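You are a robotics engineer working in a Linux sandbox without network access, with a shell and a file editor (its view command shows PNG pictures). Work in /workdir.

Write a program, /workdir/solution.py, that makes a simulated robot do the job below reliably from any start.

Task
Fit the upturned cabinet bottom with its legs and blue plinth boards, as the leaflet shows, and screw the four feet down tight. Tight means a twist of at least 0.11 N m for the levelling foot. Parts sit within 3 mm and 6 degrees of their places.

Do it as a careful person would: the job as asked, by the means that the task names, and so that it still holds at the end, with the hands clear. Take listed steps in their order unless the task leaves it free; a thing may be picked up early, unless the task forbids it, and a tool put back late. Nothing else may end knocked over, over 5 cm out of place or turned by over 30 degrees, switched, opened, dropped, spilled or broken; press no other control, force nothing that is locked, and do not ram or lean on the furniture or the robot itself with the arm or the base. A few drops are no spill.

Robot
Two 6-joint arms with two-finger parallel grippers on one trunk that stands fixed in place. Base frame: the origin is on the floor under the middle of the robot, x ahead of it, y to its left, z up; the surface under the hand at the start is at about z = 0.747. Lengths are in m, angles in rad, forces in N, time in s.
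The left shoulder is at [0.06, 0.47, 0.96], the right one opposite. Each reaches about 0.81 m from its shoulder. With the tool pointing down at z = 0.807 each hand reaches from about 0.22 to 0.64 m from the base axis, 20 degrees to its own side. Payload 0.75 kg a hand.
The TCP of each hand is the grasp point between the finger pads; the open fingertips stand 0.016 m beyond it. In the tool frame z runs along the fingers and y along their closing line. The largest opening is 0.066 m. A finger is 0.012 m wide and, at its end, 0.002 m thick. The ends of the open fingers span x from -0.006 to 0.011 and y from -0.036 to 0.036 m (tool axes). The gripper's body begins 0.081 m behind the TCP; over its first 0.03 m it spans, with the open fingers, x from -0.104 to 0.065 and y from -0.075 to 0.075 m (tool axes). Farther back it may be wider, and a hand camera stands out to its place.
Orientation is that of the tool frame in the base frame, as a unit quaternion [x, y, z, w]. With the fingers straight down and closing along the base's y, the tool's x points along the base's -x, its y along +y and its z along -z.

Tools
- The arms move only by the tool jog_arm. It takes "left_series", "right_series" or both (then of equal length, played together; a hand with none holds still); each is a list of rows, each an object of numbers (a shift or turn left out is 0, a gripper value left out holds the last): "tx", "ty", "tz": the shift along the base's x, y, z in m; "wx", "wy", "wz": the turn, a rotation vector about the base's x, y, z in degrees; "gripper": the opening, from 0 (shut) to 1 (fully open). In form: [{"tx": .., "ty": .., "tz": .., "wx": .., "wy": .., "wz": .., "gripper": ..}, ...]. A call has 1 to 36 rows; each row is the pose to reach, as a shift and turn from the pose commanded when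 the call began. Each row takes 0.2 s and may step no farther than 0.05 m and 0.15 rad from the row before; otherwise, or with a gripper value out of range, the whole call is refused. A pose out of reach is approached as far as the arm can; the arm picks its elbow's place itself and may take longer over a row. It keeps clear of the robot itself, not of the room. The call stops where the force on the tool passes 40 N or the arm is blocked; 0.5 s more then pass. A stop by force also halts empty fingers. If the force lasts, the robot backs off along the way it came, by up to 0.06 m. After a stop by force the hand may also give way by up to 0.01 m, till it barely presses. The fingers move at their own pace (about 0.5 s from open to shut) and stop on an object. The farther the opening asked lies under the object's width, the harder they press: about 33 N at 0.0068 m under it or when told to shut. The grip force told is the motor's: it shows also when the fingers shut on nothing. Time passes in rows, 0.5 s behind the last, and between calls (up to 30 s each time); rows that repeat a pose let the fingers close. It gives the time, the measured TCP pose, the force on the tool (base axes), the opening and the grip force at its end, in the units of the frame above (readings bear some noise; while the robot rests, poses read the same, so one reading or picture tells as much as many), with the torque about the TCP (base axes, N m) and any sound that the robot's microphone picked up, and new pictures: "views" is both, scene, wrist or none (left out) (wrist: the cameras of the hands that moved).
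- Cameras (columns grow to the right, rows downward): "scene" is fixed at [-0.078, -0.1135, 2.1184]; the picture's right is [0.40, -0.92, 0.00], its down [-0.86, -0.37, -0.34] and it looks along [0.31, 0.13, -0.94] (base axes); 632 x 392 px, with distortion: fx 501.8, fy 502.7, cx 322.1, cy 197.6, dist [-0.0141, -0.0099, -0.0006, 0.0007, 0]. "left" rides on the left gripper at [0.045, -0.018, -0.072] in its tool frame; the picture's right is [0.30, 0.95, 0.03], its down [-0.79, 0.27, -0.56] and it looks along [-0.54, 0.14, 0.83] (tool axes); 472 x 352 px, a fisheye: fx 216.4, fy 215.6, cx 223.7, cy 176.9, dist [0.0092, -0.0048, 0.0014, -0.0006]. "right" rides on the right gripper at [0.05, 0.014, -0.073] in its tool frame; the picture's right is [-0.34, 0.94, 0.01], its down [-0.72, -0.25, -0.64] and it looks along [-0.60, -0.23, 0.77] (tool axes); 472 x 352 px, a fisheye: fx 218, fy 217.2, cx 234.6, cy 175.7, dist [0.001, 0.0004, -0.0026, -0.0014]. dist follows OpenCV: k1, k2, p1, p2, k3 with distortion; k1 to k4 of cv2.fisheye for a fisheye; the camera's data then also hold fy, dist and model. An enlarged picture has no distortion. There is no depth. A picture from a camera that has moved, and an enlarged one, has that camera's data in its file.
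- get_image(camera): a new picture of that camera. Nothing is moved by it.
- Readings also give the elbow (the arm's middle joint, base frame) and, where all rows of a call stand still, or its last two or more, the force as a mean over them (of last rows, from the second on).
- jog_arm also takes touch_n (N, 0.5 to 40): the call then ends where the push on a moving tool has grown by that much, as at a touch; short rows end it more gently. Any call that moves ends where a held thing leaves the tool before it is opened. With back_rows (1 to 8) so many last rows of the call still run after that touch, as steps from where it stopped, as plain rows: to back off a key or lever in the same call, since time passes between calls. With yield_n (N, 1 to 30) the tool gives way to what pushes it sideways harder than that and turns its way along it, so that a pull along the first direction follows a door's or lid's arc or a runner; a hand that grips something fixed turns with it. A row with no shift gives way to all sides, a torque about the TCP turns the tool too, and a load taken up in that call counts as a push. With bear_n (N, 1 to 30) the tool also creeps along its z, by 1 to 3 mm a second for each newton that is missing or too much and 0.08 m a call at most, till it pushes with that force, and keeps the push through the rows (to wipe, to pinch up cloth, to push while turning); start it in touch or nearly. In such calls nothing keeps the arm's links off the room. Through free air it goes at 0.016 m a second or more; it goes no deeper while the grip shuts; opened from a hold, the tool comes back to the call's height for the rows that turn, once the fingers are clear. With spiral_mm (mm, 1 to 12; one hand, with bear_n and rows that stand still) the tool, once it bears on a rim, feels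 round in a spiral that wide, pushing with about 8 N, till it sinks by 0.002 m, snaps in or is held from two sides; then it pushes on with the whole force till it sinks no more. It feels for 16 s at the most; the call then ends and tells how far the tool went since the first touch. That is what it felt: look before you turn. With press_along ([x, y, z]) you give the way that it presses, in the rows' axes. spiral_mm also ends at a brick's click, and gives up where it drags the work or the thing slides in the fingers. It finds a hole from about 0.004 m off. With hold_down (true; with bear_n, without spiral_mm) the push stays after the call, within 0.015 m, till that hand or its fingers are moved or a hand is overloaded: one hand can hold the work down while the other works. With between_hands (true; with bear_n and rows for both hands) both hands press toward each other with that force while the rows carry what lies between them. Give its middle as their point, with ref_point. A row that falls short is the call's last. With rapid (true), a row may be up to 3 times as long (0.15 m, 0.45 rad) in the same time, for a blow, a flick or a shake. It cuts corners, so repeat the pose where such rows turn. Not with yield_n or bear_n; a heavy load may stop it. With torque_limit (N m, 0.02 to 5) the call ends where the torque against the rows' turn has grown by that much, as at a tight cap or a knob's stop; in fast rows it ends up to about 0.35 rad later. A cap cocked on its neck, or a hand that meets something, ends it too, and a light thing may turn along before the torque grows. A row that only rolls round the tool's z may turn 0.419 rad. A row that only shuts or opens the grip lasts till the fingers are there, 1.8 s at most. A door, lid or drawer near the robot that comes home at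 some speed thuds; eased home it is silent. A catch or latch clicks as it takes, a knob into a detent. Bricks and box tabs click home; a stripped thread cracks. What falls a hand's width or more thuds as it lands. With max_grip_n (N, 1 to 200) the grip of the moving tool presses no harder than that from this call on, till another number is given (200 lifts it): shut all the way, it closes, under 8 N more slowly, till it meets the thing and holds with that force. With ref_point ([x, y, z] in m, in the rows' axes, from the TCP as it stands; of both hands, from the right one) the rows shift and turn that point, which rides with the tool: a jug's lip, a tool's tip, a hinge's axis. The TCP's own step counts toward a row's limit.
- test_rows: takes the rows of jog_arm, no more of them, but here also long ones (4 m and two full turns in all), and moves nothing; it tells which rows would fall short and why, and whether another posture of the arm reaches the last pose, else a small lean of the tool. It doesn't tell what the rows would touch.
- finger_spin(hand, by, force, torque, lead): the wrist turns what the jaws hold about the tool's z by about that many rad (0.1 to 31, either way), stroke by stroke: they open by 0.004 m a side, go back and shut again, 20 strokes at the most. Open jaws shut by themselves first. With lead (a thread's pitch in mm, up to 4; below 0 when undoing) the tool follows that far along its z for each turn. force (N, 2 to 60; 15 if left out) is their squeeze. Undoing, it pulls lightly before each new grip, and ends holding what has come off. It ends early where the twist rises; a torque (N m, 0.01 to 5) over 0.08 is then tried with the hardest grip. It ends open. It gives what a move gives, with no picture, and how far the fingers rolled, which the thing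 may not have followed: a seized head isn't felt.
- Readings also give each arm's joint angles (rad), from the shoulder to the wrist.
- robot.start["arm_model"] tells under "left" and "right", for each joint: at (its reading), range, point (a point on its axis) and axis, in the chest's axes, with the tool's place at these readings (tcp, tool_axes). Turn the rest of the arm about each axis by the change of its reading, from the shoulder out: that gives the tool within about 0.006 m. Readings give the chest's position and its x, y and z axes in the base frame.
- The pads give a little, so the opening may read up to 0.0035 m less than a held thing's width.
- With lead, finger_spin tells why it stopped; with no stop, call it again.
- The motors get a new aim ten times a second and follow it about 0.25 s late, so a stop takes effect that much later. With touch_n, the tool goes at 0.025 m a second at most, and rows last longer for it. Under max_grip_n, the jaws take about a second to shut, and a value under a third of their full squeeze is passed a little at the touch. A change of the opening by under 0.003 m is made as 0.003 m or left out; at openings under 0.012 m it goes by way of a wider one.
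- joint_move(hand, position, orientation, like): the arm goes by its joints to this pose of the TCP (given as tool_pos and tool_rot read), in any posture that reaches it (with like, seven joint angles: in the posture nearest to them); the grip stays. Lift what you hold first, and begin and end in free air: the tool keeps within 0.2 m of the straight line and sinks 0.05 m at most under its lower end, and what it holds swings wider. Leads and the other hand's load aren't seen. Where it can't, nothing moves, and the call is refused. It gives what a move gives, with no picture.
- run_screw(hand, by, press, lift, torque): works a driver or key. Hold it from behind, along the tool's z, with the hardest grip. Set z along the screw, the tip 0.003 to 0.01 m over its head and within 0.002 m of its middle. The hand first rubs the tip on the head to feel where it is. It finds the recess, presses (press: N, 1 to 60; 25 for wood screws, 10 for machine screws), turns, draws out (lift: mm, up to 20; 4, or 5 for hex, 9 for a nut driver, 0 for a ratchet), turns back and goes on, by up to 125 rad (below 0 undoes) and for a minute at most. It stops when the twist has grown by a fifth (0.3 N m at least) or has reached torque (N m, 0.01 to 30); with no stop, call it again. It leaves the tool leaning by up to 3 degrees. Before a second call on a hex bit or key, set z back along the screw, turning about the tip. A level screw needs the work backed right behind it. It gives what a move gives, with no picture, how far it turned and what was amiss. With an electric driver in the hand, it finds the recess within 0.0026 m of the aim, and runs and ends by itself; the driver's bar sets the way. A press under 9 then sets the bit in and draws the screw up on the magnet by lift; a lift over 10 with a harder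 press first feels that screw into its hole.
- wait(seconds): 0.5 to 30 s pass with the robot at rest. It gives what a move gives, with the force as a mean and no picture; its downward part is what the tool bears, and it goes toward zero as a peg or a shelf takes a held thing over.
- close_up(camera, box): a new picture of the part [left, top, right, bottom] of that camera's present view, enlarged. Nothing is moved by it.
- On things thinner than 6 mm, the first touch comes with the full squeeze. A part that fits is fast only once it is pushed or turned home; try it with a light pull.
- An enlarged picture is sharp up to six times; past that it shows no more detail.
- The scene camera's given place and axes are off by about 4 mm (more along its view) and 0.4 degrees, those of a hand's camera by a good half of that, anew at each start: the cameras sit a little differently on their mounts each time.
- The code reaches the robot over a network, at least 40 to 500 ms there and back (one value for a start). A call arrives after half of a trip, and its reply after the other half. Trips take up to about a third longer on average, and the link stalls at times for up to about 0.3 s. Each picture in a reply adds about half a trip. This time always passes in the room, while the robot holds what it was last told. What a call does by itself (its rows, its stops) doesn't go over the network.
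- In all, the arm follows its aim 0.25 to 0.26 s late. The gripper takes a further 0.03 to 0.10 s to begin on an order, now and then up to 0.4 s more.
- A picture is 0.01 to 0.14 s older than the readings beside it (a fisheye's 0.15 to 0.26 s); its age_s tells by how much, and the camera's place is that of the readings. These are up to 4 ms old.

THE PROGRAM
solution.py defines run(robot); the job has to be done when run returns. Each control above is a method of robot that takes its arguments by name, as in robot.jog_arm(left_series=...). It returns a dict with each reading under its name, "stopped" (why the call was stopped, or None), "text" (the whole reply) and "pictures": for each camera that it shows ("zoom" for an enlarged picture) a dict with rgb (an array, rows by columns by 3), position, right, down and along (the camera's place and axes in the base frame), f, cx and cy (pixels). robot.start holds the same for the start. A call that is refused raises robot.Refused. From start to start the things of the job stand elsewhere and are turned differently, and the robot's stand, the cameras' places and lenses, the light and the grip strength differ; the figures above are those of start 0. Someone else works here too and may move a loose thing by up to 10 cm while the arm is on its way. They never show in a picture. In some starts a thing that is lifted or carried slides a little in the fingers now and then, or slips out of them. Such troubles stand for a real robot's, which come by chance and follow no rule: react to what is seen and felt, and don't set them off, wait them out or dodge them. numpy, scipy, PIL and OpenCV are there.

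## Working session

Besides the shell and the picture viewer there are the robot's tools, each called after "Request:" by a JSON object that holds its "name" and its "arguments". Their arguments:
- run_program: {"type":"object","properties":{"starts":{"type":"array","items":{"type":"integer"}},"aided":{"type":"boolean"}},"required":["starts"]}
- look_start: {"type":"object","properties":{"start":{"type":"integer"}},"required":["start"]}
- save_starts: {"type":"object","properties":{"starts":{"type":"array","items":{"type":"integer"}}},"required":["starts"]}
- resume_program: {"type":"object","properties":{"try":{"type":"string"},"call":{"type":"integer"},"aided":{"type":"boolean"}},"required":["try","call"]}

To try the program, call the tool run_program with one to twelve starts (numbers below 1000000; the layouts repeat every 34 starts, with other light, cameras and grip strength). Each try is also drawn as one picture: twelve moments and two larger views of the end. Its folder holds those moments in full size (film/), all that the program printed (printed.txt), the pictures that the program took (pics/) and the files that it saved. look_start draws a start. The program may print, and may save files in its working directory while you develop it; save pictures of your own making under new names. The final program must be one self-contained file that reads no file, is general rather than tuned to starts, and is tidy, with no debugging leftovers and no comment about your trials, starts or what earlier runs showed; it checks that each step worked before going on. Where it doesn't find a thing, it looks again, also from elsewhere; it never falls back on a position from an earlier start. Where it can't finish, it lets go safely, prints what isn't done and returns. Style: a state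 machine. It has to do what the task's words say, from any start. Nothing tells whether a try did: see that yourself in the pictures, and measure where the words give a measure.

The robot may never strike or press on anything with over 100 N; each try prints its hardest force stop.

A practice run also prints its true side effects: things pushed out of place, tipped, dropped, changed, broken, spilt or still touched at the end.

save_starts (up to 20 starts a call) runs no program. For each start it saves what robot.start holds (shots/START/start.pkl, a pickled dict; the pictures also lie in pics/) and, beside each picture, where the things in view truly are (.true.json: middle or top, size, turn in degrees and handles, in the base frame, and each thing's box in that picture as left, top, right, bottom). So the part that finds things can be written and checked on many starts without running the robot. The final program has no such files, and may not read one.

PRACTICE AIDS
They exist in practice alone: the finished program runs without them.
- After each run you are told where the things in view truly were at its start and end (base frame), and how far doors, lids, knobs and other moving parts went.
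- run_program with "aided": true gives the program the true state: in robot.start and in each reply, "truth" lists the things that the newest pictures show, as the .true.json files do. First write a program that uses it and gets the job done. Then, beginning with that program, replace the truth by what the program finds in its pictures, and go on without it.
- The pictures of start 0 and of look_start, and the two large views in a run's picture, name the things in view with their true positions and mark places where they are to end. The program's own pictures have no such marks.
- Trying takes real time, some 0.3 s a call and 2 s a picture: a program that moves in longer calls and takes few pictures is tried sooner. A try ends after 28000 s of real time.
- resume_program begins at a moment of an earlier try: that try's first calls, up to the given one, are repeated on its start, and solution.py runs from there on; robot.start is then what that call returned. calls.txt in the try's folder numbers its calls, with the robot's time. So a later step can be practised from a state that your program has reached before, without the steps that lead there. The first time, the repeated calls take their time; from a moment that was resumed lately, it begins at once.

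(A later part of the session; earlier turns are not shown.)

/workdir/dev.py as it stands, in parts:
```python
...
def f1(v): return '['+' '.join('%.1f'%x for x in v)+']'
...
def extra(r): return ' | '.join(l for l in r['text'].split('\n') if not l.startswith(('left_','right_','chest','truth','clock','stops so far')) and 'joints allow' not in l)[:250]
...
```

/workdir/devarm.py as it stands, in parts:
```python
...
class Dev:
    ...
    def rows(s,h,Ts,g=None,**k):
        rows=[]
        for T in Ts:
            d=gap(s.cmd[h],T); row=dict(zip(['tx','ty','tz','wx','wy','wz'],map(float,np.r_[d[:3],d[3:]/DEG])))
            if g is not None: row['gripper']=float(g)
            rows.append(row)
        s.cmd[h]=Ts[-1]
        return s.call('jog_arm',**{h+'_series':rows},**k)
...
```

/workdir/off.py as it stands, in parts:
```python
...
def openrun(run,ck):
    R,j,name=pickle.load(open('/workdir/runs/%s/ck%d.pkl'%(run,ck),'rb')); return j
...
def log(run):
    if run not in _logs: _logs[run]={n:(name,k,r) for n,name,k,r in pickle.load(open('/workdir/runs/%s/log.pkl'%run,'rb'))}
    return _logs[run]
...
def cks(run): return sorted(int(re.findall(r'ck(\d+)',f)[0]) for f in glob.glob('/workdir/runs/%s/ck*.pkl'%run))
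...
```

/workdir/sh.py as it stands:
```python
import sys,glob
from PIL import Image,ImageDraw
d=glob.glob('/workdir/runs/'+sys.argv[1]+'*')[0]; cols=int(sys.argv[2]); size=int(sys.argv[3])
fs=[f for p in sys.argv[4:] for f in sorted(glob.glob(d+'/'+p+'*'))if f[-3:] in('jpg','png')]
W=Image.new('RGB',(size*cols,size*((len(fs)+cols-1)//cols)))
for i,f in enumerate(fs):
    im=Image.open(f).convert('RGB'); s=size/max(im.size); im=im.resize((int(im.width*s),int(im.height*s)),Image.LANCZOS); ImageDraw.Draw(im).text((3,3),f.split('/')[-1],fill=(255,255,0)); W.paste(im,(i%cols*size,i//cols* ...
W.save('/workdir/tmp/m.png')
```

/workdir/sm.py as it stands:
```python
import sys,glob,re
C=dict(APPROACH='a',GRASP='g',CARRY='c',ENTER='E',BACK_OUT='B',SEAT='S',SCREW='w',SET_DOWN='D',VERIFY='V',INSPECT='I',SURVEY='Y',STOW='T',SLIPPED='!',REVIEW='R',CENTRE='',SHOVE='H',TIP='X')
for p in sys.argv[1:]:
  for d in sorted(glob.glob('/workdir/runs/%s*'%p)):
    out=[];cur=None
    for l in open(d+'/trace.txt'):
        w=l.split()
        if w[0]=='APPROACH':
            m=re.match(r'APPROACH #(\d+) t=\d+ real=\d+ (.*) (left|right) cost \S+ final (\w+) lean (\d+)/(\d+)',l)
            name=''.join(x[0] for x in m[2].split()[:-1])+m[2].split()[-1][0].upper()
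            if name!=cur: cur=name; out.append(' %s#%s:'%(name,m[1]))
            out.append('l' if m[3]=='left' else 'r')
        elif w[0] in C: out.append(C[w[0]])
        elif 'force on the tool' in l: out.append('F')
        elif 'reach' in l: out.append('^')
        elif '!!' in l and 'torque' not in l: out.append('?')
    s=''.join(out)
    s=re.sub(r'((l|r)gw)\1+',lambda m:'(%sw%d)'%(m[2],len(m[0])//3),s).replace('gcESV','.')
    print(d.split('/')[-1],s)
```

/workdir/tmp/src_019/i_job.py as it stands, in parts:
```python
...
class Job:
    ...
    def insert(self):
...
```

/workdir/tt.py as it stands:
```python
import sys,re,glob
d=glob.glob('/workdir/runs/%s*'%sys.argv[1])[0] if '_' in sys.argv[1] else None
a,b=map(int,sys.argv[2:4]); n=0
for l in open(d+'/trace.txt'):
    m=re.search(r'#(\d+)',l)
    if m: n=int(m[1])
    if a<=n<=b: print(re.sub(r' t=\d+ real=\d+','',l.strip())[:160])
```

```bash
cd /workdir; python sm.py 034; for s in 56 48 58; do echo == $s; sed -n '/^REVIEW/,$p' runs/034_start$s/trace.txt | grep -v "see panel" | cut -c1-150 | sed 's/ t=[0-9]* real=[0-9]*//' | head -48 | tr '\n' ';' | sed 's/  */ /g'; echo; done
```

```text
034_start35 Y flS#23:l. frS#61:l. nlS#98:l. nrS#130:l. flL#164:l. frL#201:r. nlL#241:rgcDl. nrL#294:r. flB#335:lgcDr.rgSV nlB#416:l. lsB#454:rgcDlgcEBEBESVlgSV rsB#574:rgcDlgcEBESBESBETcDTcDTcDTcDTcDTcDTcDTcDTcDTcDTcDTcDTcDTcDTcDTcDTcDTcDTcDTcDTcDTcDTcDTcDTcDTcDTcDT
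034_start48 Y flS#21:l. frS#55:r. nlS#92:l. nrS#124:l. flL#160:l. frL#195:r. nlL#231:r. nrL#272:rrgcDlgcDl. flB#356:l. nlB#391:l. lsB#432:rgcDl. rsB#500:r.rgSV flF#561:rgcDlgcEwlgw frF#632:rgcEw(rw3)? nlF#716:rgcDlgcEwlgw nrF#783:rgcEwrgw flF#830:(lw3)V frF#873:(rw4)?^?(rw2)V nlF#964:(lw3)V nrF#1011:(rw3)VRYIIYIIIIYIIYIIIIYIIYIIIIYIIYIIII
034_start56 Y flS#23:lgcEBESV frS#71:lgcEBESV nlS#115:l. nrS#145:lgcEBESV flL#189:l. frL#226:l. nlL#260:rgcDl. nrL#317:rgcDIl. flB#379:lgcDr. nlB#434:l. lsB#475:rgcDl. rsB#541:rgcDlgcEBEBESV flF#648:lgcEw(lw2) frF#706:rgcDlgcEw(lw3) nlF#806:rgcDlgcEwlgw nrF#881:rgcEwlgw flF#935:(lw2)?(lw2)V frF#991:(lw3)lg(lw4)V nlF#1092:(lw3)V nrF#1132:(lw3)VR flF#1179:lgV nlF#1199:lgVRYIIYIIIIYIIYIIIIYIIYIIIIYIIYIIII
034_start58 Y flS#22:l. frS#51:lgcEBESV nlS#90:l. nrS#116:l. flL#143:l. frL#177:l. nlL#207:l. nrL#238:l. flB#273:l. nlB#307:l. lsB#340:rgcDl. rsB#409:rgcDl. flF#481:lgcEwlgw frF#524:lgcEwlgw nlF#569:rgcDTcDTcDTcDTcDTcDTcDTcDTcDTcDTcDTcDTcDTcDTcDTcDTcDTcDTcDTcDTcDTcDTcDTcDTcDTcDTcDTcDTcDTcDTcDTcDTcDTcDTcDTcDTcDTcDTcDTcDTcDTcDTcDTcDTcDTcDTcDTcDTcDTcDTcDTcDTcDTcDTcDTcDTcDTcDTcDTcDlIlgcEwlgw nrF#978:rrgcDrgcDlgcEwlgw flF#1074:(lw4)V frF#1129:(lw4)V nlF#1182:(lw4)V nrF#1234:(lw4)VR flF#1293:lgV nlF#1306:lgV nrF#1322:lgVRYIIYIIIIYIIYIIIIYIIYIIIIYIIYIIII
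== 56
REVIEW #1173 ; see work 0.65 592 [0.3 -0.8 -0.6 -0.1 -0.1 -0.2] #1176; see work 0.70 760 [0.2 0.2 -1.0 0.2 -0.0 -0.2] #1179; see foot 0.68 567 [5.0 -1.3 0.4 0.3 0.8 11.5] #1179; see foot 0.70 538 [0.3 0.3 0.1 -0.2 0.4 -4.1] #1179; see foot 0.68 377 [5.9 -1.9 0.3 0.0 0.4 2.8] #1179; see foot 0.76 308 [0.4 0.1 0.1 -0.2 0.1 -3.3] #1179; TRUE flB(0.2,-0.6,-0.9) nlB(-0.6,-1.6,-0.9) lsB(-0.4,-3.3,-0.9) rsB(0.2,0.1,-0.9) flF(0.2,-2.9,0.4)t3 frF(0.1,0.5,-0.6) nlF(-1.0,-4.9,0.4)t4 nrF(-;CHOOSE #1179 ;APPROACH #1179 far left foot left cost 0.0 final True lean 0/1 at [578.7 197.0 837.3]; see work 0.59 1121 [0.5 -0.9 -0.4 -0.1 -0.1 -0.0] #1181; see foot 0.79 167 [-1.6 0.3 2.8 1.0 1.3 12.6] #1182; see foot 0.79 179 [-0.4 1.0 -0.7 0.9 0.6 12.5] #1186;GRASP #1186 ; grip 0.0 -> 38.9 F [-13.1 7.2 0.2] [-2.8 0.2 -2.9 0.3 0.8 -0.5];CENTRE #1189 ; press 3 to 0.0 [-0.7 0.2 1.2 -0.1 0.2 -0.1] F [-13.1 6.1 2.0] load 3.9 #1194; centred [-0.7 0.2 1.2 -0.1 0.2 -0.1] F [-13.1 6.1 2.0];RELEASE #1194 ; grip 48.7 -> 48.7 F [-6.4 3.4 -1.1] ;VERIFY #1197 ; see work 0.61 1543 [-0.1 -0.5 0.8 -0.0 -0.1 -0.5] #1199; see foot 0.74 384 [0.6 0.7 -1.1 -0.1 -0.3 12.1] #1199; TRUE flB(-0.2,-0.2,-0.4) nlB(0.5,-0.8,-0.4) lsB(0.4,-2.2,-0.4) rsB(0.1,0.2,-0.4) flF(0.2,0.3,-0.1) frF(-0.1,0.3,-0.1) nlF(-0.4,-2.5,-0.1)t2 nrF(-0; misfit [0.0 0.1 1.3 -0.1 -0.3 0.0] True;CHOOSE #1199 ;APPROACH #1199 near left foot left cost 0.0 final True lean 0/0 at [509.5 213.0 837.2]; see work 0.65 767 [0.6 -0.2 -0.2 -0.0 -0.1 -0.3] #1201; see foot 0.78 182 [-3.8 0.8 2.1 0.2 1.1 1.7] #1202; see foot 0.82 182 [0.1 0.1 -0.5 0.1 0.4 1.8] #1204;GRASP #1204 ; grip 0.0 -> 38.6 F [-1.3 0.6 2.4] [-0.7 0.7 -0.6 0.1 -0.0 -0.0];CENTRE #1206 ; press 3 to 0.0 [0.0 0.4 0.9 0.1 0.2 -0.4] F [-5.1 3.0 6.4] load 3.8 #1210; centred [0.0 0.4 0.9 0.1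 0.2 -0.4] F [-5.1 3.0 6.4];RELEASE #1210 ; grip 48.7 -> 48.7 F [-4.2 2.3 0.1] ;VERIFY #1213 ; see work 0.67 1012 [-0.0 -0.2 0.3 -0.1 0.1 -0.1] #1215; see foot 0.75 364 [0.8 -0.0 -0.2 -0.1 0.1 2.0] #1215; TRUE flB(-0.2,-0.2,-0.4) nlB(0.5,-0.8,-0.4) lsB(0.4,-2.2,-0.4) rsB(0.1,0.2,-0.4) flF(0.2,0.3,-0.1) frF(-0.1,0.3,-0.1) nlF(0.1,-0.3,-0.1) nrF(-0.2,; misfit [0.2 -0.2 1.9 -0.1 0.4 -0.4] True;CHOOSE #1215 ;REVIEW #1215 ; see work 0.72 596 [0.3 -0.7 -0.9 -0.1 -0.0 -0.1] #1218; see work 0.73 767 [0.3 0.2 -1.6 0.0 0.1 0.0] #1221; see foot 0.70 566 [0.8 -0.1 0.3 0.0 0.2 -12.6] #1221; see foot 0.70 533 [0.4 0.3 0.1 -0.2 0.3 -4.1] #1221;
== 48
REVIEW #1057 ; see work 0.64 713 [0.9 -0.5 -0.8 -0.1 -0.2 -0.3] #1063; see work 0.72 765 [0.1 0.1 -0.8 0.1 0.0 -0.2] #1066; see foot 0.72 568 [0.4 0.4 0.1 -0.5 0.2 -8.9] #1066; see foot 0.71 525 [0.8 0.6 0.2 -0.0 0.4 -11.1] #1066; see foot 0.67 458 [0.9 -0.2 0.2 -0.2 0.2 9.9] #1066; see foot 0.75 324 [0.6 0.7 0.1 -0.3 0.2 4.4] #1066; see long 0.67 1023 [0.1 0.4 0.2 -0.2 0.4 -0.5] #1066; see long 0.71 467 [0.6 0.1 0.1 0.1 -0.2 -0.7] #1066; see short 0.86 228 [1.5 0.0 -0.0 -0.0 0.3 0.2] #1066; see short 0.89 199 [-0.5 0.4 0.0 -0.1 -0.2 0.2] #1066; TRUE flB(0.4,-0.1,-0.6) nlB(-0.4,-0.9,0.4)t1 lsB(0.0,-1.9,-0.6) rsB(0.0,0.9,-0.6) flF(0.3,0.0,-0.0) frF(0.1,0.2,-0.0) nlF(-0.1,-0.2,-0.0) nrF(-0.3;CHOOSE #1066 ;HUNT #1066 ;SURVEY #1066 ; see work 0.71 1020 [-0.2 -0.3 -0.1 0.0 -0.0 -0.2] #1068; see work 0.56 296 [0.3 -0.4 0.3 -0.1 -0.1 -0.0] #1070; see work 0.60 949 [0.6 0.2 0.5 0.0 -0.1 -0.1] #1072; see work 0.62 1085 [0.0 -0.1 -0.6 -0.1 0.1 -0.2] #1076; see work 0.66 627 [-0.7 0.2 0.1 0.0 0.1 -0.1] #1078; see work 0.64 506 [-0.0 0.1 0.1 0.1 -0.0 -0.0] #1080; found {} ;CHOOSE #1080 ;HUNT #1080 ;INSPECT #1080 ; see work 0.74 437 [-0.2 0.3 0.9 0.2 0.1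 -0.4] #1082; see work 0.64 563 [-0.7 0.3 0.5 0.0 0.1 -0.1] #1084; see work 0.61 792 [0.1 0.3 1.0 0.1 -0.1 -0.2] #1086; found {} ;CHOOSE #1086 ;HUNT #1086 ;INSPECT #1086 ; see work 0.65 482 [0.5 -0.7 0.1 -0.1 -0.1 -0.3] #1091; see work 0.57 932 [0.4 -0.5 -0.0 -0.1 -0.1 -0.1] #1093; see work 0.66 461 [1.0 0.0 0.0 -0.1 -0.2 -0.0] #1095; found {} ;CHOOSE #1095 ;HUNT #1095 ;SURVEY #1095 ; see work 0.59 1121 [0.3 0.1 0.0 0.0 -0.0 -0.3] #1097; see work 0.60 1021 [1.0 0.0 0.0 -0.0 -0.1 -0.0] #1099; see work 0.63 1037 [0.6 0.1 0.1 0.0 -0.1 -0.1] #1101; see work 0.59 1107 [0.4 -0.1 -0.3 -0.0 0.0 -0.2] #1105; see work 0.74 297 [-0.3 0.1 -0.1 0.0 0.1 -0.1] #1107; see work 0.65 1138 [-0.7 0.1 0.1 0.1 0.1 -0.3] #1109; found {} ;CHOOSE #1109 ;HUNT #1109 ;
== 58
REVIEW #1287 ; see work 0.64 854 [1.0 -0.7 -0.2 -0.1 -0.2 -0.1] #1290; see work 0.67 768 [0.7 -0.5 -1.3 -0.0 -0.1 -0.1] #1293; see foot 0.66 571 [1.4 -0.3 0.4 -0.1 0.6 0.0] #1293; see foot 0.65 574 [-0.3 0.9 0.1 -0.3 0.4 7.7] #1293; see foot 0.65 435 [1.4 -0.5 0.1 0.0 -0.0 7.2] #1293; see foot 0.76 420 [0.1 1.4 0.1 -0.4 0.1 -1.7] #1293; TRUE flB(0.1,-0.8,-0.0)t1 nlB(0.3,-0.7,-0.0) lsB(0.0,-2.3,-0.0) rsB(0.3,0.7,-0.0) flF(-0.4,-0.2,0.7) frF(0.1,0.2,0.7) nlF(0.3,-0.7,0.7)t1 nrF(-0.1;CHOOSE #1293 ;APPROACH #1293 far left foot left cost 0.0 final True lean 0/1 at [482.2 303.5 834.7]; see work 0.66 1002 [0.8 -0.6 -0.4 -0.1 -0.2 -0.2] #1295; see foot 0.80 179 [-1.1 -0.2 2.0 0.6 0.2 0.2] #1296; see foot 0.80 180 [0.0 -0.3 0.1 0.1 0.0 -0.1] #1298;GRASP #1298 ; grip 0.0 -> 38.2 F [1.1 0.2 2.4] [0.7 -0.3 0.4 -0.0 -0.1 0.1];CENTRE #1300 ; press 3 to 0.0 [-0.4 0.4 2.4 0.1 0.0 0.0] F [7.0 -3.0 1.3] load 3.5 #1301; centred [-0.4 0.4 2.4 0.1 0.0 0.0] F [7.0 -3.0 1.3];RELEASE #1301 ; grip 48.2 -> 48.2 F [0.3 -1.8 -0.2] ;VERIFY #1304 ; see work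 0.63 1337 [0.1 -0.5 0.3 -0.1 -0.1 -0.2] #1306; see foot 0.75 358 [0.6 -0.2 -0.4 0.4 0.1 0.0] #1306; TRUE flB(0.2,0.2,-0.0)t1 nlB(0.3,-0.7,-0.0) lsB(0.1,-1.3,-0.0) rsB(0.3,0.7,-0.0) flF(-0.4,-0.2,0.7) frF(0.1,0.2,0.7) nlF(0.3,-0.7,0.7) nrF(-0.1,-0; misfit [0.3 -0.7 2.0 0.2 0.2 0.0] True;CHOOSE #1306 ;APPROACH #1306 near left foot left cost 0.0 final True lean 0/0 at [411.4 297.8 834.5]; see work 0.65 555 [1.1 0.1 -0.2 0.0 -0.2 -0.1] #1308; see foot 0.84 180 [-1.1 -0.1 1.9 0.2 0.9 7.9] #1309; see foot 0.81 182 [0.4 -0.2 0.3 0.1 0.1 7.9] #1311;GRASP #1311 ; grip 0.0 -> 37.4 F [0.6 0.4 2.6] [-0.1 0.3 -1.1 0.1 0.3 0.0];CENTRE #1313 ; press 3 to 0.0 [-0.3 0.1 2.3 -0.0 -0.1 -0.1] F [1.4 -1.4 5.2] load 3.2 #1317; centred [-0.3 0.1 2.3 -0.0 -0.1 -0.1] F [1.4 -1.4 5.2];RELEASE #1317 ; grip 48.2 -> 48.5 F [3.9 -1.9 -1.6] ;VERIFY #1320 ; see work 0.64 913 [0.5 -0.1 -0.4 0.0 -0.0 -0.2] #1322; see foot 0.78 360 [0.6 -0.0 -0.0 -0.0 0.3 8.4] #1322; TRUE flB(0.2,0.2,-0.0)t1 nlB(0.3,-0.7,-0.0) lsB(0.1,-1.3,-0.0) rsB(0.3,0.7,-0.0) flF(-0.4,-0.2,0.7) frF(0.1,0.2,0.7) nlF(0.3,-0.7,0.7) nrF(-0.1,-0; misfit [0.3 -0.5 2.2 0.0 0.4 -0.3] True;CHOOSE #1322 ;APPROACH #1322 near right foot left cost 0.0 final True lean 0/0 at [420.8 160.2 834.5]; see work 0.72 664 [0.3 0.5 -0.6 0.1 -0.0 -0.2] #1324; see foot 0.84 179 [-0.1 -1.9 1.5 0.4 0.4 -1.2] #1325; see foot 0.83 182 [0.2 -0.2 0.2 0.1 -0.1 -1.1] #1327;GRASP #1327 ;
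```

```bash
cd /workdir && python tt.py 034_start58 569 606 | grep -v "see panel"; echo; python tt.py 034_start35 335 700 | grep -v "^CHOOSE\|^GRASP\|^RELEASE" | cut -c1-110 | head -230
```

```text
CHOOSE #569
APPROACH #569 near left foot right cost 3.7 final False lean 0/0 at [439.2 -143.5 750.4]
see foot 0.72 184 [0.3 -0.6 4.6 -1.0 1.3 1.6] #574
see foot 0.73 184 [-0.3 -0.8 0.3 -0.3 0.3 1.8] #577
GRASP #577
grip 0.0 -> 37.4 F [-1.0 -0.2 2.7] [-0.1 -0.7 -0.1 0.1 0.2 -0.1]
CARRY #579
see foot 0.72 150 [0.1 0.2 0.7 0.5 -0.4 2.2] #583
see work 0.65 496 [-2.5 0.8 1.6 -0.1 0.4 -0.3] #583
SET_DOWN #583
hover 15.0 [-0.2 -0.6 12.3 -0.3 -0.1 0.1] F [3.7 5.9 1.0] #585
press 2 to -8.0 [-0.2 -0.5 12.0 -0.1 0.1 0.1] F [-6.8 -14.2 0.4] load 2.5 #586
STOW #586
CARRY #586
see foot 0.74 152 [0.4 -0.2 -0.8 -1.0 -1.5 2.1] #590
see work 0.00 0 [-0.0 0.0 0.0 0.0 0.0 0.0] #590
SET_DOWN #590
hover 15.0 [-0.3 0.4 13.8 -0.1 -0.1 0.1] F [-2.9 -3.7 0.8] #592
press 2 to -8.0 [-0.3 0.4 13.8 -0.1 -0.1 0.1] F [-2.9 -3.7 0.8] load 2.5 #592
STOW #592
CARRY #592
see foot 0.69 152 [-0.1 -0.1 0.1 -0.4 -0.2 1.7] #596
see work 0.95 3 [0.6 0.2 0.4 0.1 -0.1 -0.1] #596
SET_DOWN #596
hover 15.0 [-3.8 0.7 11.3 0.4 0.7 0.1] F [-5.6 -8.8 1.4] #598
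press 2 to -8.0 [-3.8 0.7 11.3 0.4 0.7 0.1] F [-5.6 -8.8 1.4] load 2.5 #598
STOW #598
CARRY #598
see foot 0.72 148 [-0.3 0.0 0.5 -1.1 2.1 1.7] #602
see work 0.00 0 [-0.0 0.0 0.0 0.0 0.0 0.0] #602
SET_DOWN #602
hover 15.0 [-0.2 0.5 13.9 0.2 -0.1 -0.1] F [1.0 -0.7 1.1] #604
press 2 to -8.0 [-0.2 0.5 13.9 0.2 -0.1 -0.1] F [1.0 -0.7 1.1] load 2.5 #604
STOW #604
CARRY #604

see work 0.70 1618 [0.6 0.1 0.1 0.1 0.1 -0.0] #335
see leg 0.86 220 [-1.0 -1.2 -1.7 -0.0 0.4 -0.2] #335
misfit [-0.3 -0.3 0.1 -0.0 0.2 -0.2] True
APPROACH #335 far long board left cost 13.7 final False lean 15/15 at [681.8 345.3 787.5]
see long 0.70 425 [-0.6 -0.7 2.4 0.8 -0.3 0.1] #340
see long 0.73 407 [0.3 -0.2 -0.8 0.2 -0.1 0.0] #344
grip 0.0 -> 11.5 F [-0.6 0.3 -0.8] [1.1 0.1 1.7 0.0 0.1 0.0]
CARRY #347
see long 0.85 271 [0.5 -0.0 0.5 0.5 -0.5 -0.1] #352
see work 0.67 1428 [1.2 0.6 0.2 0.1 -0.0 -0.0] #352
SET_DOWN #352
hover 6.0 [1.1 0.4 4.6 0.2 -0.1 0.1] F [-2.0 3.3 1.0] #354
press 2 to -8.0 [0.8 -0.9 2.0 -0.1 0.0 0.1] F [-0.1 0.1 5.1] load 3.5 #356
grip 20.9 -> 21.3 F [-4.0 5.0 -0.7]
APPROACH #359 far long board right cost 8.9 final True lean 30/30 at [389.5 120.8 789.6]
see long 0.79 395 [-0.7 -0.0 -0.6 0.5 0.0 0.4] #364
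see long 0.82 319 [0.2 -0.0 0.6 -0.1 -0.0 -0.2] #366
grip 0.0 -> 11.5 F [1.2 2.1 3.5] [-0.1 0.1 -0.1 -0.0 0.1 -0.1]
CARRY #368
see long 0.79 111 [-0.2 -0.4 -0.5 -0.4 -0.0 -0.2] #372
see work 0.72 1232 [0.2 0.4 -0.1 0.0 -0.0 0.0] #372
ENTER #372
hover 43.8 [0.6 1.2 40.6 0.1 0.5 -0.0] F [-8.6 -6.7 1.3] #373
see long 0.79 116 [0.1 -0.0 0.6 0.1 -0.3 -0.0] #375
see work 0.73 1067 [0.2 0.1 0.2 0.0 0.0 0.0] #375
opening [0.0 -0.1 0.0 0.0 0.0 0.1] pinch 0.0
hover 40.3 [0.1 0.1 37.6 0.2 0.3 0.3] F [-5.5 -2.5 -1.0] #377
press 5 to 28.8 [-1.1 0.3 25.9 -0.0 0.4 -0.0] F [-6.0 -3.7 -0.5] load 0.6 #380
see long 0.79 111 [0.0 0.0 -1.1 -0.2 0.4 -0.0] #382
see work 0.71 960 [-0.0 0.3 -0.0 0.0 0.0 0.0] #382
SEAT #382
press 9 to 0.0 [1.1 -1.5 1.0 -0.5 -0.4 -0.1] F [-1.8 -0.2 9.4] load 9.4 #392
grip 20.9 -> 21.3 F [-4.2 -2.2 -1.0]
VERIFY #395
see work 0.65 1083 [0.2 0.0 0.1 -0.0 -0.0 0.0] #397
see long 0.75 436 [-0.9 0.8 -1.1 -1.0 -1.6 0.3] #397
misfit [2.1 2.0 0.4 -0.8 -2.6 0.2] False
APPROACH #397 far long board right cost 8.9 final True lean 31/30 at [627.7 49.4 803.9]
see work 0.70 800 [-1.0 0.6 -0.6 0.0 0.1 -0.1] #400
see long 0.81 206 [-0.6 -0.8 0.0 -0.8 -0.0 0.1] #401
see long 0.79 208 [-0.7 0.3 0.1 0.1 0.2 -0.0] #403
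grip 0.0 -> 11.5 F [6.3 5.2 -0.3] [0.2 0.8 -2.3 0.2 -0.0 -0.0]
CENTRE #406
centred [1.6 0.5 0.0 -2.8 0.1 0.3] F [6.3 5.2 -0.3]
SEAT #406
press 9 to 0.0 [0.4 -0.7 1.2 -0.3 -0.2 0.0] F [4.6 3.3 11.1] load 9.3 #411
grip 20.9 -> 21.3 F [10.8 7.5 -1.6]
VERIFY #414
see work 0.73 1661 [-0.3 0.2 0.3 -0.1 -0.0 0.0] #416
see long 0.81 331 [-0.1 0.1 -0.7 -0.2 -0.2 -0.2] #416
misfit [0.7 0.0 0.5 -0.4 -0.5 -0.2] True
APPROACH #416 near long board left cost 7.3 final True lean 38/38 at [765.3 403.2 785.0]
see long 0.70 407 [1.1 0.6 2.3 1.3 -0.3 0.1] #421
see long 0.67 403 [-0.6 0.4 -0.3 0.0 -0.4 -0.0] #423
grip 0.0 -> 11.5 F [-6.4 0.7 3.3] [-0.1 -0.2 0.2 -0.1 -0.1 0.2]
CARRY #425
see long 0.63 283 [-0.1 0.7 -1.2 -0.6 0.3 -0.1] #429
see work 0.65 1450 [1.7 -0.5 0.9 -0.2 -0.1 0.5] #429
ENTER #429
hover 43.8 [1.8 -0.4 43.3 0.0 0.5 0.2] F [-0.6 0.4 0.6] #430
see long 0.63 285 [-0.3 -0.1 -0.5 -0.1 0.2 0.1] #432
see work 0.66 1500 [0.4 -0.3 0.0 0.1 -0.0 0.1] #432
opening [-0.0 0.0 0.0 0.0 0.0 -0.0] pinch -0.1
hover 40.3 [0.6 -0.7 41.8 -0.1 0.1 0.1] F [2.5 -0.7 0.7] #435
press 5 to 28.8 [-0.2 1.8 24.8 0.3 0.1 -0.0] F [4.6 -2.8 0.7] load 0.0 #439
see long 0.61 284 [0.1 0.1 0.5 0.4 -0.2 -0.0] #441
see long 0.61 283 [0.3 0.2 1.3 0.9 -0.4 -0.2] #441
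see work 0.65 1498 [0.6 0.0 0.3 -0.0 -0.1 0.1] #441
SEAT #441
press 9 to 0.0 [0.7 -0.5 0.1 0.0 0.2 0.5] F [-4.9 3.4 8.2] load 9.5 #449
grip 20.9 -> 21.3 F [-0.7 -0.1 0.0]
VERIFY #452
see work 0.69 1436 [0.9 -0.0 0.5 -0.1 -0.1 0.2] #454
see long 0.67 514 [-0.1 -0.1 0.2 -0.0 -0.3 -0.7] #454
misfit [0.6 0.2 0.2 -0.2 -0.1 0.1] True
APPROACH #454 left short board right cost 5.8 final False lean 0/0 at [330.1 -172.7 786.1]
see short 0.99 94 [0.6 0.0 3.0 -0.2 -0.1 0.3] #459
see short 0.98 94 [0.0 0.2 0.2 -0.0 0.1 0.0] #461
grip 0.0 -> 11.2 F [2.1 0.5 3.3] [-0.5 0.1 -0.5 -0.1 0.2 0.2]
CARRY #463
see short 0.80 94 [-0.1 0.3 -3.4 -0.8 0.2 0.1] #467
see work 0.85 90 [0.4 -0.1 0.0 0.0 -0.0 -0.2] #467
SET_DOWN #467
hover 6.0 [-1.0 -0.1 5.2 -0.0 0.2 -0.4] F [1.0 -0.3 1.2] #468
press 2 to -8.0 [-0.9 1.0 2.0 0.2 0.1 0.2] F [0.1 0.9 8.3] load 3.4 #470
grip 20.9 -> 21.0 F [0.5 2.5 -0.5]
APPROACH #473 left short board left cost 1.7 final True lean 30/30 at [291.5 -85.2 789.7]
see short 0.83 145 [1.2 1.7 0.7 0.2 -0.5 -0.2] #478
see short 0.81 143 [-0.6 -0.4 -0.1 -0.0 0.0 -0.0] #481
grip 0.0 -> 11.2 F [1.9 -3.6 1.6] [-1.1 -0.3 -3.0 0.1 -0.1 0.0]
CARRY #483
see short 0.33 114 [6.5 -4.8 -4.7 -0.1 -0.5 0.9] #487
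see short 0.73 136 [8.5 -4.1 -27.6 -0.2 -0.2 0.2] #487
see work 0.62 1812 [0.6 0.3 0.2 -0.0 -0.1 0.1] #487
ENTER #487
hover 77.3 [-3.2 0.2 74.6 0.0 0.1 -0.1] F [4.2 -2.1 1.7] #488
see short 0.78 127 [2.1 -0.9 -1.0 -1.9 -3.2 0.0] #490
see work 0.64 1470 [0.6 0.1 -0.4 -0.0 -0.1 -0.0] #490
see long 0.75 501 [0.2 0.1 -0.0 -0.0 -0.1 -0.0] #490
see long 0.77 108 [0.3 0.2 0.0 0.0 -0.0 0.1] #490
opening [0.2 -0.1 0.0 0.0 0.0 -0.1] pinch -0.1
hover 78.3 [1.0 -0.1 76.7 0.1 -0.1 0.1] F [-2.7 0.9 0.3] #491
press 4 to 69.3 [1.0 1.3 66.3 0.4 -0.1 0.0] F [13.0 -6.2 -0.9] load 0.2 #495
eased -1 0.8 [0.3 -0.5 69.1 -0.7 0.2 0.4] F [-14.3 7.7 -2.5]
press 4 to 62.3 [0.0 -0.5 67.6 -0.2 0.1 0.0] F [-5.9 2.8 0.2] load 4.1 #501
see short 0.78 125 [0.5 -0.0 -0.5 -0.2 -0.7 -0.1] #503
see work 0.63 1545 [0.3 -0.0 0.1 -0.1 -0.1 0.1] #503
BACK_OUT #503
ENTER #505
hover 77.3 [-1.1 -3.4 88.6 -0.9 0.1 -0.0] F [14.5 -6.7 1.7] #506
see short 0.74 125 [0.1 -0.1 0.1 -0.1 -0.2 0.0] #508
see work 0.63 1527 [0.4 -0.0 -0.1 -0.1 -0.0 0.2] #508
see long 0.74 532 [0.3 0.1 -0.0 -0.0 -0.0 -0.1] #508
see long 0.83 112 [0.0 -0.2 0.0 0.0 -0.0 0.1] #508
opening [0.0 -0.2 0.0 -0.0 -0.0 0.2] pinch -0.4
hover 78.3 [-0.1 18.4 76.3 -0.7 -0.1 -0.6] F [1.9 -1.2 1.7] #512
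press 4 to 69.3 [0.2 19.4 65.4 0.0 -0.2 -0.5] F [-12.6 7.7 -1.7] load 0.0 #514
eased 1 0.6 [-0.1 -0.3 62.4 0.3 0.4 0.3] F [17.5 -8.3 -0.8]
press 4 to 62.3 [0.6 -0.4 61.7 0.2 0.1 0.2] F [12.1 -4.3 -0.8] load 0.2 #518
see short 0.79 143 [-3.1 1.8 1.5 3.3 5.7 -0.2] #520
see work 0.62 1553 [0.6 0.2 0.1 -0.0 -0.1 0.1] #520
BACK_OUT #520
ENTER #522
hover 77.3 [0.9 1.3 73.6 0.1 0.2 0.3] F [4.6 -3.3 1.2] #523
see short 0.76 144 [-0.1 0.0 -0.2 0.1 0.3 0.0] #525
see work 0.63 1412 [0.3 -0.0 -0.3 -0.0 -0.0 0.1] #525
see long 0.71 501 [0.1 -0.2 -0.0 -0.0 -0.1 -0.0] #525
see long 0.78 95 [0.0 -0.1 0.0 0.0 0.1 0.1] #525
opening [-0.1 -0.1 0.0 -0.0 0.0 -0.0] pinch -0.3
hover 78.3 [0.3 0.5 77.4 0.3 0.0 0.1] F [-5.2 2.4 -0.5] #527
press 4 to 69.3 [-0.4 1.5 69.1 0.1 0.1 0.0] F [2.7 -1.0 1.6] load 0.2 #529
eased -1 0.6 [-0.1 -0.3 67.8 -0.7 0.0 0.3] F [-13.0 6.2 -2.0]
press 4 to 62.3 [-0.7 3.1 59.4 0.5 0.3 -0.0] F [-7.6 2.7 -0.8] load 1.1 #535
see short 0.76 138 [0.6 -0.3 -0.2 -0.5 -1.2 0.1] #537
see work 0.62 1457 [0.5 0.1 -0.3 -0.1 -0.1 -0.0] #537
SEAT #537
press 4 to 0.0 [-0.5 0.1 0.8 -0.1 0.2 0.1] F [-1.3 0.9 1.4] load 5.1 #553
grip 20.9 -> 21.0 F [3.9 -2.2 -1.1]
VERIFY #556
see work 0.64 1484 [0.2 0.4 0.0 -0.1 -0.0 0.0] #558
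see short 0.82 207 [-1.3 -0.5 2.8 0.3 0.3 -0.3] #558
misfit [-1.7 -0.2 3.2 0.1 0.5 -0.3] False
APPROACH #558 left short board left cost 2.1 final True lean 30/30 at [638.4 167.5 806.7]
see work 0.62 746 [-0.0 -0.0 0.0 -0.0 -0.0 -0.0] #560
see short 0.93 122 [0.1 0.3 -0.1 0.2 0.1 0.3] #561
see short 0.89 111 [0.7 -0.0 -2.9 -0.3 -0.2 -0.0] #563
see short 0.87 96 [0.2 0.1 -0.2 0.0 0.0 0.0] #565
grip 0.0 -> 10.9 F [1.6 -0.8 2.5] [0.5 -0.0 0.1 -0.3 0.1 0.3]
CENTRE #567
centred [-0.6 0.8 0.0 0.3 0.5 0.3] F [1.6 -0.8 2.5]
SEAT #567
press 4 to 0.0 [0.4 -1.1 -0.2 -0.2 -0.2 -0.2] F [1.6 -1.5 6.7] load 5.2 #569
grip 20.9 -> 21.0 F [-6.8 2.5 -0.2]
VERIFY #572
see work 0.59 1544 [0.5 0.4 0.3 -0.0 -0.0 0.2] #574
see short 0.84 180 [0.3 -0.2 -0.2 -0.0 -0.0 -0.4] #574
misfit [1.3 -0.4 -0.2 0.1 -0.4 -0.6] True
APPROACH #574 right short board right cost 11.8 final False lean 0/0 at [468.8 -250.7 790.0]
see short 0.84 94 [1.4 -2.0 0.0 0.1 0.0 -0.9] #579
see short 0.86 94 [0.2 -0.1 -0.6 -0.0 0.0 0.0] #581
grip 0.0 -> 10.9 F [-2.3 -2.1 2.7] [-0.9 0.1 -0.2 0.0 0.0 0.4]
CARRY #583
see short 0.78 86 [-0.6 -0.4 -6.0 -0.9 0.2 0.1] #588
see work 0.73 276 [-0.2 -0.3 -0.1 -0.1 -0.0 0.1] #588
SET_DOWN #588
hover 6.0 [0.7 -0.2 6.3 0.0 -0.1 -0.0] F [1.3 1.5 1.4] #589
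press 2 to -8.0 [0.5 -0.2 2.4 0.2 -0.1 -0.0] F [2.9 6.7 9.1] load 2.5 #591
grip 20.9 -> 21.0 F [3.6 5.4 0.9]
APPROACH #594 right short board left cost 7.5 final True lean 37/37 at [351.4 15.8 791.2]
see short 0.86 121 [-0.1 1.3 -1.0 -0.5 -0.3 0.1] #599
see short 0.64 128 [0.5 -0.3 0.0 -0.2 -0.1 0.2] #602
see short 0.77 94 [0.3 -0.2 -0.1 0.3 0.0 0.0] #602
grip 0.0 -> 11.2 F [-0.6 0.8 3.3] [-0.5 0.3 -0.5 -0.1 0.2 0.2]
CARRY #604
see short 0.49 82 [-1.0 0.4 0.0 -0.1 -0.3 -0.3] #609
see short 0.64 79 [0.4 0.6 -2.0 -2.2 -3.6 -1.5] #609
see work 0.64 1875 [-0.5 -0.6 2.2 -0.0 -0.1 -0.1] #609
ENTER #609
hover 77.3 [1.9 9.6 78.8 -0.6 0.3 -0.9] F [2.2 -3.2 2.0] #610
see short 0.72 76 [0.1 0.1 0.0 -0.2 -0.5 0.1] #612
see work 0.61 1986 [-0.1 -0.0 0.3 -0.0 0.0 -0.0] #612
see long 0.53 313 [-0.2 0.3 0.0 0.0 -0.0 0.2] #612
see long 0.61 500 [0.3 0.4 0.0 0.0 0.0 -0.1] #612
opening [0.3 0.1 0.0 -0.0 -0.0 0.1] pinch 0.2
hover 78.3 [11.0 29.1 73.4 -0.3 -0.1 -1.0] F [-7.7 7.1 1.6] #616
press 4 to 69.3 [10.7 26.7 68.6 -0.4 -0.2 -0.6] F [-8.4 9.1 2.9] load 0.0 #617
eased -1 0.9 [4.5 12.1 56.0 0.4 -0.4 -0.3] F [5.2 -5.3 0.3]
press 4 to 62.3 [4.5 12.1 56.0 0.4 -0.4 -0.3] F [5.2 -5.3 0.3] load 0.0 #620
see short 0.56 74 [-0.4 0.5 -1.2 0.0 0.5 0.0] #622
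see short 0.76 85 [-2.4 -0.2 3.2 5.6 10.2 2.2] #622
see work 0.62 1929 [0.7 0.2 0.2 0.0 -0.0 0.0] #622
BACK_OUT #622
ENTER #624
hover 77.3 [-1.5 -2.3 84.0 -0.9 0.4 -0.1] F [-4.7 5.6 0.5] #625
see short 0.68 84 [0.6 -0.5 -0.1 0.5 0.7 0.1] #627
see work 0.63 1631 [-0.2 -0.3 0.8 0.1 -0.1 -0.1] #627
see long 0.41 206 [0.0 0.2 0.0 0.0 -0.0 0.1] #627
see long 0.69 411 [0.1 0.1 0.0 -0.0 -0.1 -0.1] #627
opening [0.0 0.0 0.0 -0.0 -0.0 0.0] pinch 0.1
hover 78.3 [1.7 1.8 77.1 0.4 -0.4 0.3] F [-4.9 6.2 0.7] #631
press 4 to 69.3 [-0.1 -0.5 69.9 -0.2 0.1 -0.1] F [-1.9 2.2 3.9] load 4.0 #637
eased 1 0.8 [-0.8 1.4 66.1 -0.1 -0.0 0.1] F [-10.1 11.0 0.5]
press 4 to 62.3 [-0.8 1.4 66.1 -0.1 -0.0 0.1] F [-10.1 11.0 0.5] load 4.0 #640
see short 0.73 85 [-0.1 -0.0 -0.8 0.1 0.2 -0.2] #642
see work 0.63 1682 [0.2 -0.0 0.7 0.0 -0.1 -0.1] #642
SEAT #642
press 4 to 0.0 [0.0 1.4 33.7 0.4 0.1 -0.1] F [-4.1 5.7 7.8] load 4.7 #650
see short 0.49 80 [-1.9 1.1 -1.0 0.3 0.5 -0.0] #652
see short 0.65 79 [-4.1 0.7 0.4 4.1 6.7 0.8] #652
see work 0.56 1402 [0.7 0.8 0.0 0.1 0.0 0.0] #652
BACK_OUT #652
ENTER #654
hover 77.3 [0.5 1.0 81.0 0.1 0.1 0.2] F [-6.8 6.2 1.1] #655
see short 0.54 81 [0.3 -0.0 0.3 -0.1 0.2 0.1] #657
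see short 0.59 80 [0.8 -0.6 0.9 1.2 2.1 0.4] #657
see short 0.74 89 [5.5 -2.5 -1.0 -3.5 -4.2 -0.8] #657
see work 0.60 1535 [-0.2 -0.3 0.2 0.0 -0.1 -0.1] #657
see long 0.48 184 [0.6 -0.3 0.0 0.0 0.0 -0.3] #657
see long 0.65 430 [0.1 0.1 0.0 -0.0 -0.1 -0.0] #657
opening [0.1 0.0 0.0 -0.0 -0.0 0.1] pinch 0.1
hover 78.3 [0.9 0.3 78.0 0.0 0.1 -0.1] F [0.4 -0.4 1.2] #659
press 4 to 69.3 [0.7 1.1 66.2 0.8 -0.1 0.4] F [-0.7 0.4 2.2] load 0.0 #662
eased -1 0.8 [-0.5 -1.4 66.1 -0.1 -0.4 0.3] F [7.7 -7.5 -4.9]
press 4 to 62.3 [-0.5 1.4 60.5 0.4 0.4 0.4] F [0.2 -0.5 2.1] load 2.8 #669
see short 0.76 90 [0.2 0.0 0.3 -0.2 -0.2 -0.1] #671
see work 0.62 1150 [0.4 0.3 0.7 -0.2 0.0 0.2] #671
SEAT #671
press 4 to 0.0 [-0.9 -0.7 40.5 -0.3 0.2 -0.1] F [-1.8 3.2 2.3] load 4.5 #676
see short 0.75 89 [-0.0 0.0 -0.1 0.2 0.3 -0.1] #678
see work 0.67 1033 [-0.1 0.2 -0.1 0.0 0.0 0.0] #678
```

```bash
cd /workdir && python sh.py 034_start35 5 380 s481_ s487_ s490_*short s609_*short s622_*short s652_*short; cat tmp/q12.py; cat > tmp/q23.py <<'E'
import sys; sys.path.insert(0,'/workdir')
from off import *
run=sys.argv[1]; L=log(run); j=openrun(run,cks(run)[0])
for n in range(int(sys.argv[2]),int(sys.argv[3])+1):
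    name,k,r=L[n]
    if name!='jog_arm': print(n,name); continue
    side='left' if 'left_series' in k else 'right'; rows=k[side+'_series']
    print(n,side[0],len(rows),'cmd',f1([rows[-1][c]*(1e3 if c[0]=='t' else 1) for c in ('tx','ty','tz','wx','wy','wz')]),'pos',f1(np.array(r[side+'_tool_pos'])*1e3),np.round(r[side+'_joint angles'],3).tolist(),'F',r[side+'_force'],extra(r)[:80])
E
python tmp/q23.py 034_start35 482 514; python tmp/q23.py 034_start35 605 620
```

```text
import sys; sys.path.insert(0,'/workdir')
from off import *
run=sys.argv[1]; L=log(run); j=openrun(run,cks(run)[3]); 
for n in eval(sys.argv[2]):
    name,k,r=L[n]
    if name!='jog_arm': continue
    side='left' if 'left_series' in k else 'right'; a=j.arms[side]; T=a._read(r); rows=k[side+'_series']
    print(n,side[0],len(rows),f1([rows[-1][x]*1e3 for x in('tx','ty','tz')]),f1(T[:3,3]*1e3),np.array(r[side+'_joint angles']),'bend %.2f'%a.chain.angles(T)[2],f1(r[side+'_force']),extra(r)[-95:])
482 l 5 cmd [-5.4 -3.9 -32.1 0.1 0.1 -0.0] pos [288.8 -94.8 822.8] [1.021, 0.915, 0.0, 1.018, 0.623, 1.031, -1.255] F [-1.5, 3.4, 2.0] 
483 l 2 cmd [0.0 0.0 0.0 0.0 0.0 0.0] pos [288.6 -95.6 821.8] [1.023, 0.916, 0.0, 1.019, 0.625, 1.025, -1.255] F [1.9, -3.6, 1.6] 
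484 l 5 cmd [2.8 -2.6 57.3 -1.6 -1.0 0.2] pos [286.7 -93.9 855.0] [1.023, 0.866, 0.0, 1.0, 0.604, 1.093, -1.208] F [0.6, 0.2, -5.1] 
485 l 27 cmd [367.8 265.6 49.6 3.7 5.0 89.0] pos [657.9 164.9 922.2] [0.443, 0.923, 0.0, 0.635, 0.108, 1.084, -0.016] F [5.9, -2.5, 1.3] 
486 get_image
487 close_up
488 l 7 cmd [-11.0 5.8 -0.0 -0.0 1.4 0.1] pos [644.7 166.6 926.7] [0.447, 0.852, 0.0, 0.756, 0.124, 1.047, -0.021] F [4.2, -2.1, 1.7] 
489 get_image
490 close_up
491 l 7 cmd [-2.0 4.8 3.6 -0.3 -0.8 0.2] pos [643.3 172.3 929.2] [0.44, 0.813, 0.0, 0.822, 0.124, 1.005, -0.028] F [-2.7, 0.9, 0.3] 
492 l 2 cmd [-1.9 -2.6 -4.0 -0.0 0.2 -0.3] pos [642.4 172.2 927.7] [0.44, 0.815, 0.0, 0.824, 0.127, 1.007, -0.028] F [0.3, 0.1, 1.9] 
493 l 2 cmd [-1.5 -2.1 -3.6 0.3 0.1 -0.3] pos [642.0 172.4 922.6] [0.44, 0.822, 0.0, 0.826, 0.127, 1.005, -0.03] F [-5.7, 2.9, 0.9] 
494 l 2 cmd [1.0 -0.4 13.5 -0.7 -1.5 0.1] pos [643.3 172.1 922.9] [0.44, 0.822, 0.0, 0.829, 0.122, 0.995, -0.03] F [8.7, -3.7, -0.1] 
495 l 2 cmd [-0.3 0.4 -2.0 -0.1 0.4 0.1] pos [642.6 172.7 918.9] [0.44, 0.82, 0.0, 0.841, 0.124, 0.984, -0.03] F [13.0, -6.2, -0.9] 
496 l 2 cmd [-1.2 -0.4 3.2 -0.2 -0.4 -0.0] pos [642.2 173.0 920.0] [0.44, 0.819, 0.0, 0.843, 0.124, 0.986, -0.03] F [14.6, -6.2, -0.8] 
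497 l 2 cmd [-0.5 -0.3 1.3 -0.2 -0.2 0.0] pos [640.6 173.1 920.4] [0.44, 0.806, 0.0, 0.864, 0.127, 0.972, -0.03] F [13.9, -5.8, -1.2] 
498 l 7 cmd [6.9 -4.8 -12.7 2.4 4.4 -0.5] pos [646.4 168.6 921.9] [0.442, 0.923, 0.0, 0.62, 0.117, 1.166, -0.014] F [-14.3, 7.7, -2.5] 
499 l 2 cmd [-0.1 -0.3 0.6 0.4 0.1 -0.7] pos [646.1 168.5 921.9] [0.443, 0.935, 0.0, 0.593, 0.117, 1.19, -0.019] F [-14.5, 7.0, -2.4] 
500 l 2 cmd [-1.0 -0.5 -3.3 -0.3 0.7 0.6] pos [645.3 167.7 920.3] [0.443, 0.941, 0.0, 0.588, 0.12, 1.196, -0.017] F [-12.9, 6.9, -1.7] 
501 l 2 cmd [0.2 0.8 -1.8 0.5 -0.2 -0.6] pos [646.7 167.7 920.4] [0.443, 0.941, 0.0, 0.59, 0.119, 1.185, -0.017] F [-5.9, 2.8, 0.2] 
502 get_image
503 close_up
504 l 3 cmd [1.8 1.8 12.2 -0.9 -1.0 0.6] pos [646.6 167.7 917.6] [0.443, 0.939, 0.0, 0.6, 0.119, 1.176, -0.017] F [10.6, -6.3, -0.6] 
505 l 3 cmd [0.6 1.1 5.5 0.1 0.4 0.2] pos [645.1 168.6 919.3] [0.443, 0.941, 0.0, 0.588, 0.117, 1.197, -0.012] F [-1.2, 0.7, -3.0] 
506 l 6 cmd [0.4 0.4 20.4 -0.2 -0.4 -0.9] pos [647.5 165.3 942.0] [0.443, 0.986, 0.0, 0.429, 0.12, 1.304, -0.01] F [14.5, -6.7, 1.7] 
507 get_image
508 close_up
509 l 6 cmd [-13.5 8.4 -31.6 3.7 5.8 -0.5] pos [633.1 173.9 925.2] [0.442, 0.997, 0.0, 0.438, 0.117, 1.384, -0.016] F [-12.1, 5.4, -2.1] 
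510 l 7 cmd [0.4 -0.5 -0.0 0.0 -0.3 0.1] pos [633.6 173.1 925.8] [0.445, 0.995, 0.0, 0.443, 0.112, 1.375, -0.014] F [-9.0, 3.6, -0.9] 
511 l 7 cmd [0.0 0.0 -0.5 -0.0 0.1 0.0] pos [633.8 173.7 924.5] [0.443, 0.998, 0.0, 0.438, 0.11, 1.382, -0.014] F [-12.9, 6.7, -3.2] 
512 l 7 cmd [-0.1 -0.4 0.5 -0.1 -0.1 0.0] pos [634.3 172.7 929.1] [0.443, 0.979, 0.0, 0.464, 0.112, 1.36, -0.016] F [1.9, -1.2, 1.7] 
513 l 2 cmd [0.6 -2.0 -3.7 0.0 0.2 0.2] pos [634.3 173.7 923.1] [0.443, 0.99, 0.0, 0.461, 0.108, 1.36, -0.012] F [-8.5, 3.5, -1.0] 
514 l 2 cmd [-0.4 -3.8 -3.8 -0.2 -0.1 -0.6] pos [634.5 172.9 918.1] [0.443, 1.002, 0.0, 0.452, 0.11, 1.363, -0.012] F [-12.6, 7.7, -1.7] 
605 l 5 cmd [5.5 -1.5 56.5 -1.2 -1.3 0.4] pos [346.9 -3.4 856.9] [0.789, 0.709, 0.0, 1.363, 0.855, 1.04, 1.511] F [0.1, -0.5, -5.4] 
606 l 36 cmd [141.1 -20.9 83.0 10.2 73.8 134.5] pos [496.2 -26.2 951.9] [0.817, 0.915, 0.0, 0.541, 0.113, 1.227, -1.496] F [0.2, 1.0, 0.4] 
607 l 14 cmd [57.7 -4.3 -41.2 29.9 -40.5 -58.7] pos [553.2 -28.1 909.1] [0.827, 1.075, 0.0, 0.414, -0.152, 1.073, -2.707] F [-10.6, 11.4, -0.6] 
608 get_image
609 close_up
610 l 6 cmd [-4.1 10.2 -12.0 1.7 3.4 0.9] pos [545.1 -25.0 901.6] [0.827, 1.07, 0.0, 0.435, -0.124, 1.103, -2.709] F [2.2, -3.2, 2.0] 
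611 get_image
612 close_up
613 l 7 cmd [-10.1 13.8 -8.7 2.8 4.8 -0.2] pos [533.9 -11.3 892.4] [0.817, 1.07, 0.0, 0.431, -0.087, 1.206, -2.733] F [-9.5, 10.6, -0.8] 
614 l 8 cmd [0.8 0.2 0.5 -0.2 -0.1 -0.0] pos [534.9 -10.7 895.5] [0.815, 1.045, 0.0, 0.471, -0.084, 1.176, -2.735] F [-10.2, 9.0, 0.7] 
615 l 8 cmd [0.1 -0.2 -1.6 0.2 0.1 0.0] pos [535.0 -12.1 894.5] [0.817, 1.082, 0.0, 0.403, -0.087, 1.218, -2.733] F [-8.6, 8.7, 2.0] 
616 l 8 cmd [0.0 0.8 -0.9 -0.1 -0.1 -0.1] pos [535.0 -10.1 893.8] [0.815, 1.045, 0.0, 0.478, -0.086, 1.171, -2.738] F [-7.7, 7.1, 1.6] 
617 l 2 cmd [-0.6 -4.9 -4.0 -0.3 -0.0 0.0] pos [536.9 -11.3 888.9] [0.813, 1.07, 0.0, 0.443, -0.087, 1.182, -2.733] F [-8.4, 9.1, 2.9] 
618 l 16 cmd [3.3 1.5 -0.5 -0.4 -0.1 0.3] pos [536.9 -11.6 882.8] [0.812, 1.079, 0.0, 0.447, -0.08, 1.175, -2.73] F [-9.1, 9.4, -0.9] 
619 l 16 cmd [-3.5 -3.6 7.5 -0.0 -0.6 -0.6] pos [537.4 -11.6 882.1] [0.813, 1.086, 0.0, 0.436, -0.086, 1.18, -2.735] F [8.6, -9.4, -0.2] 
620 l 18 cmd [6.2 -9.6 -10.2 -1.3 -3.0 0.6] pos [545.0 -22.0 877.2] [0.826, 1.101, 0.0, 0.442, -0.131, 1.096, -2.695] F [5.2, -5.3, 0.3] 
```

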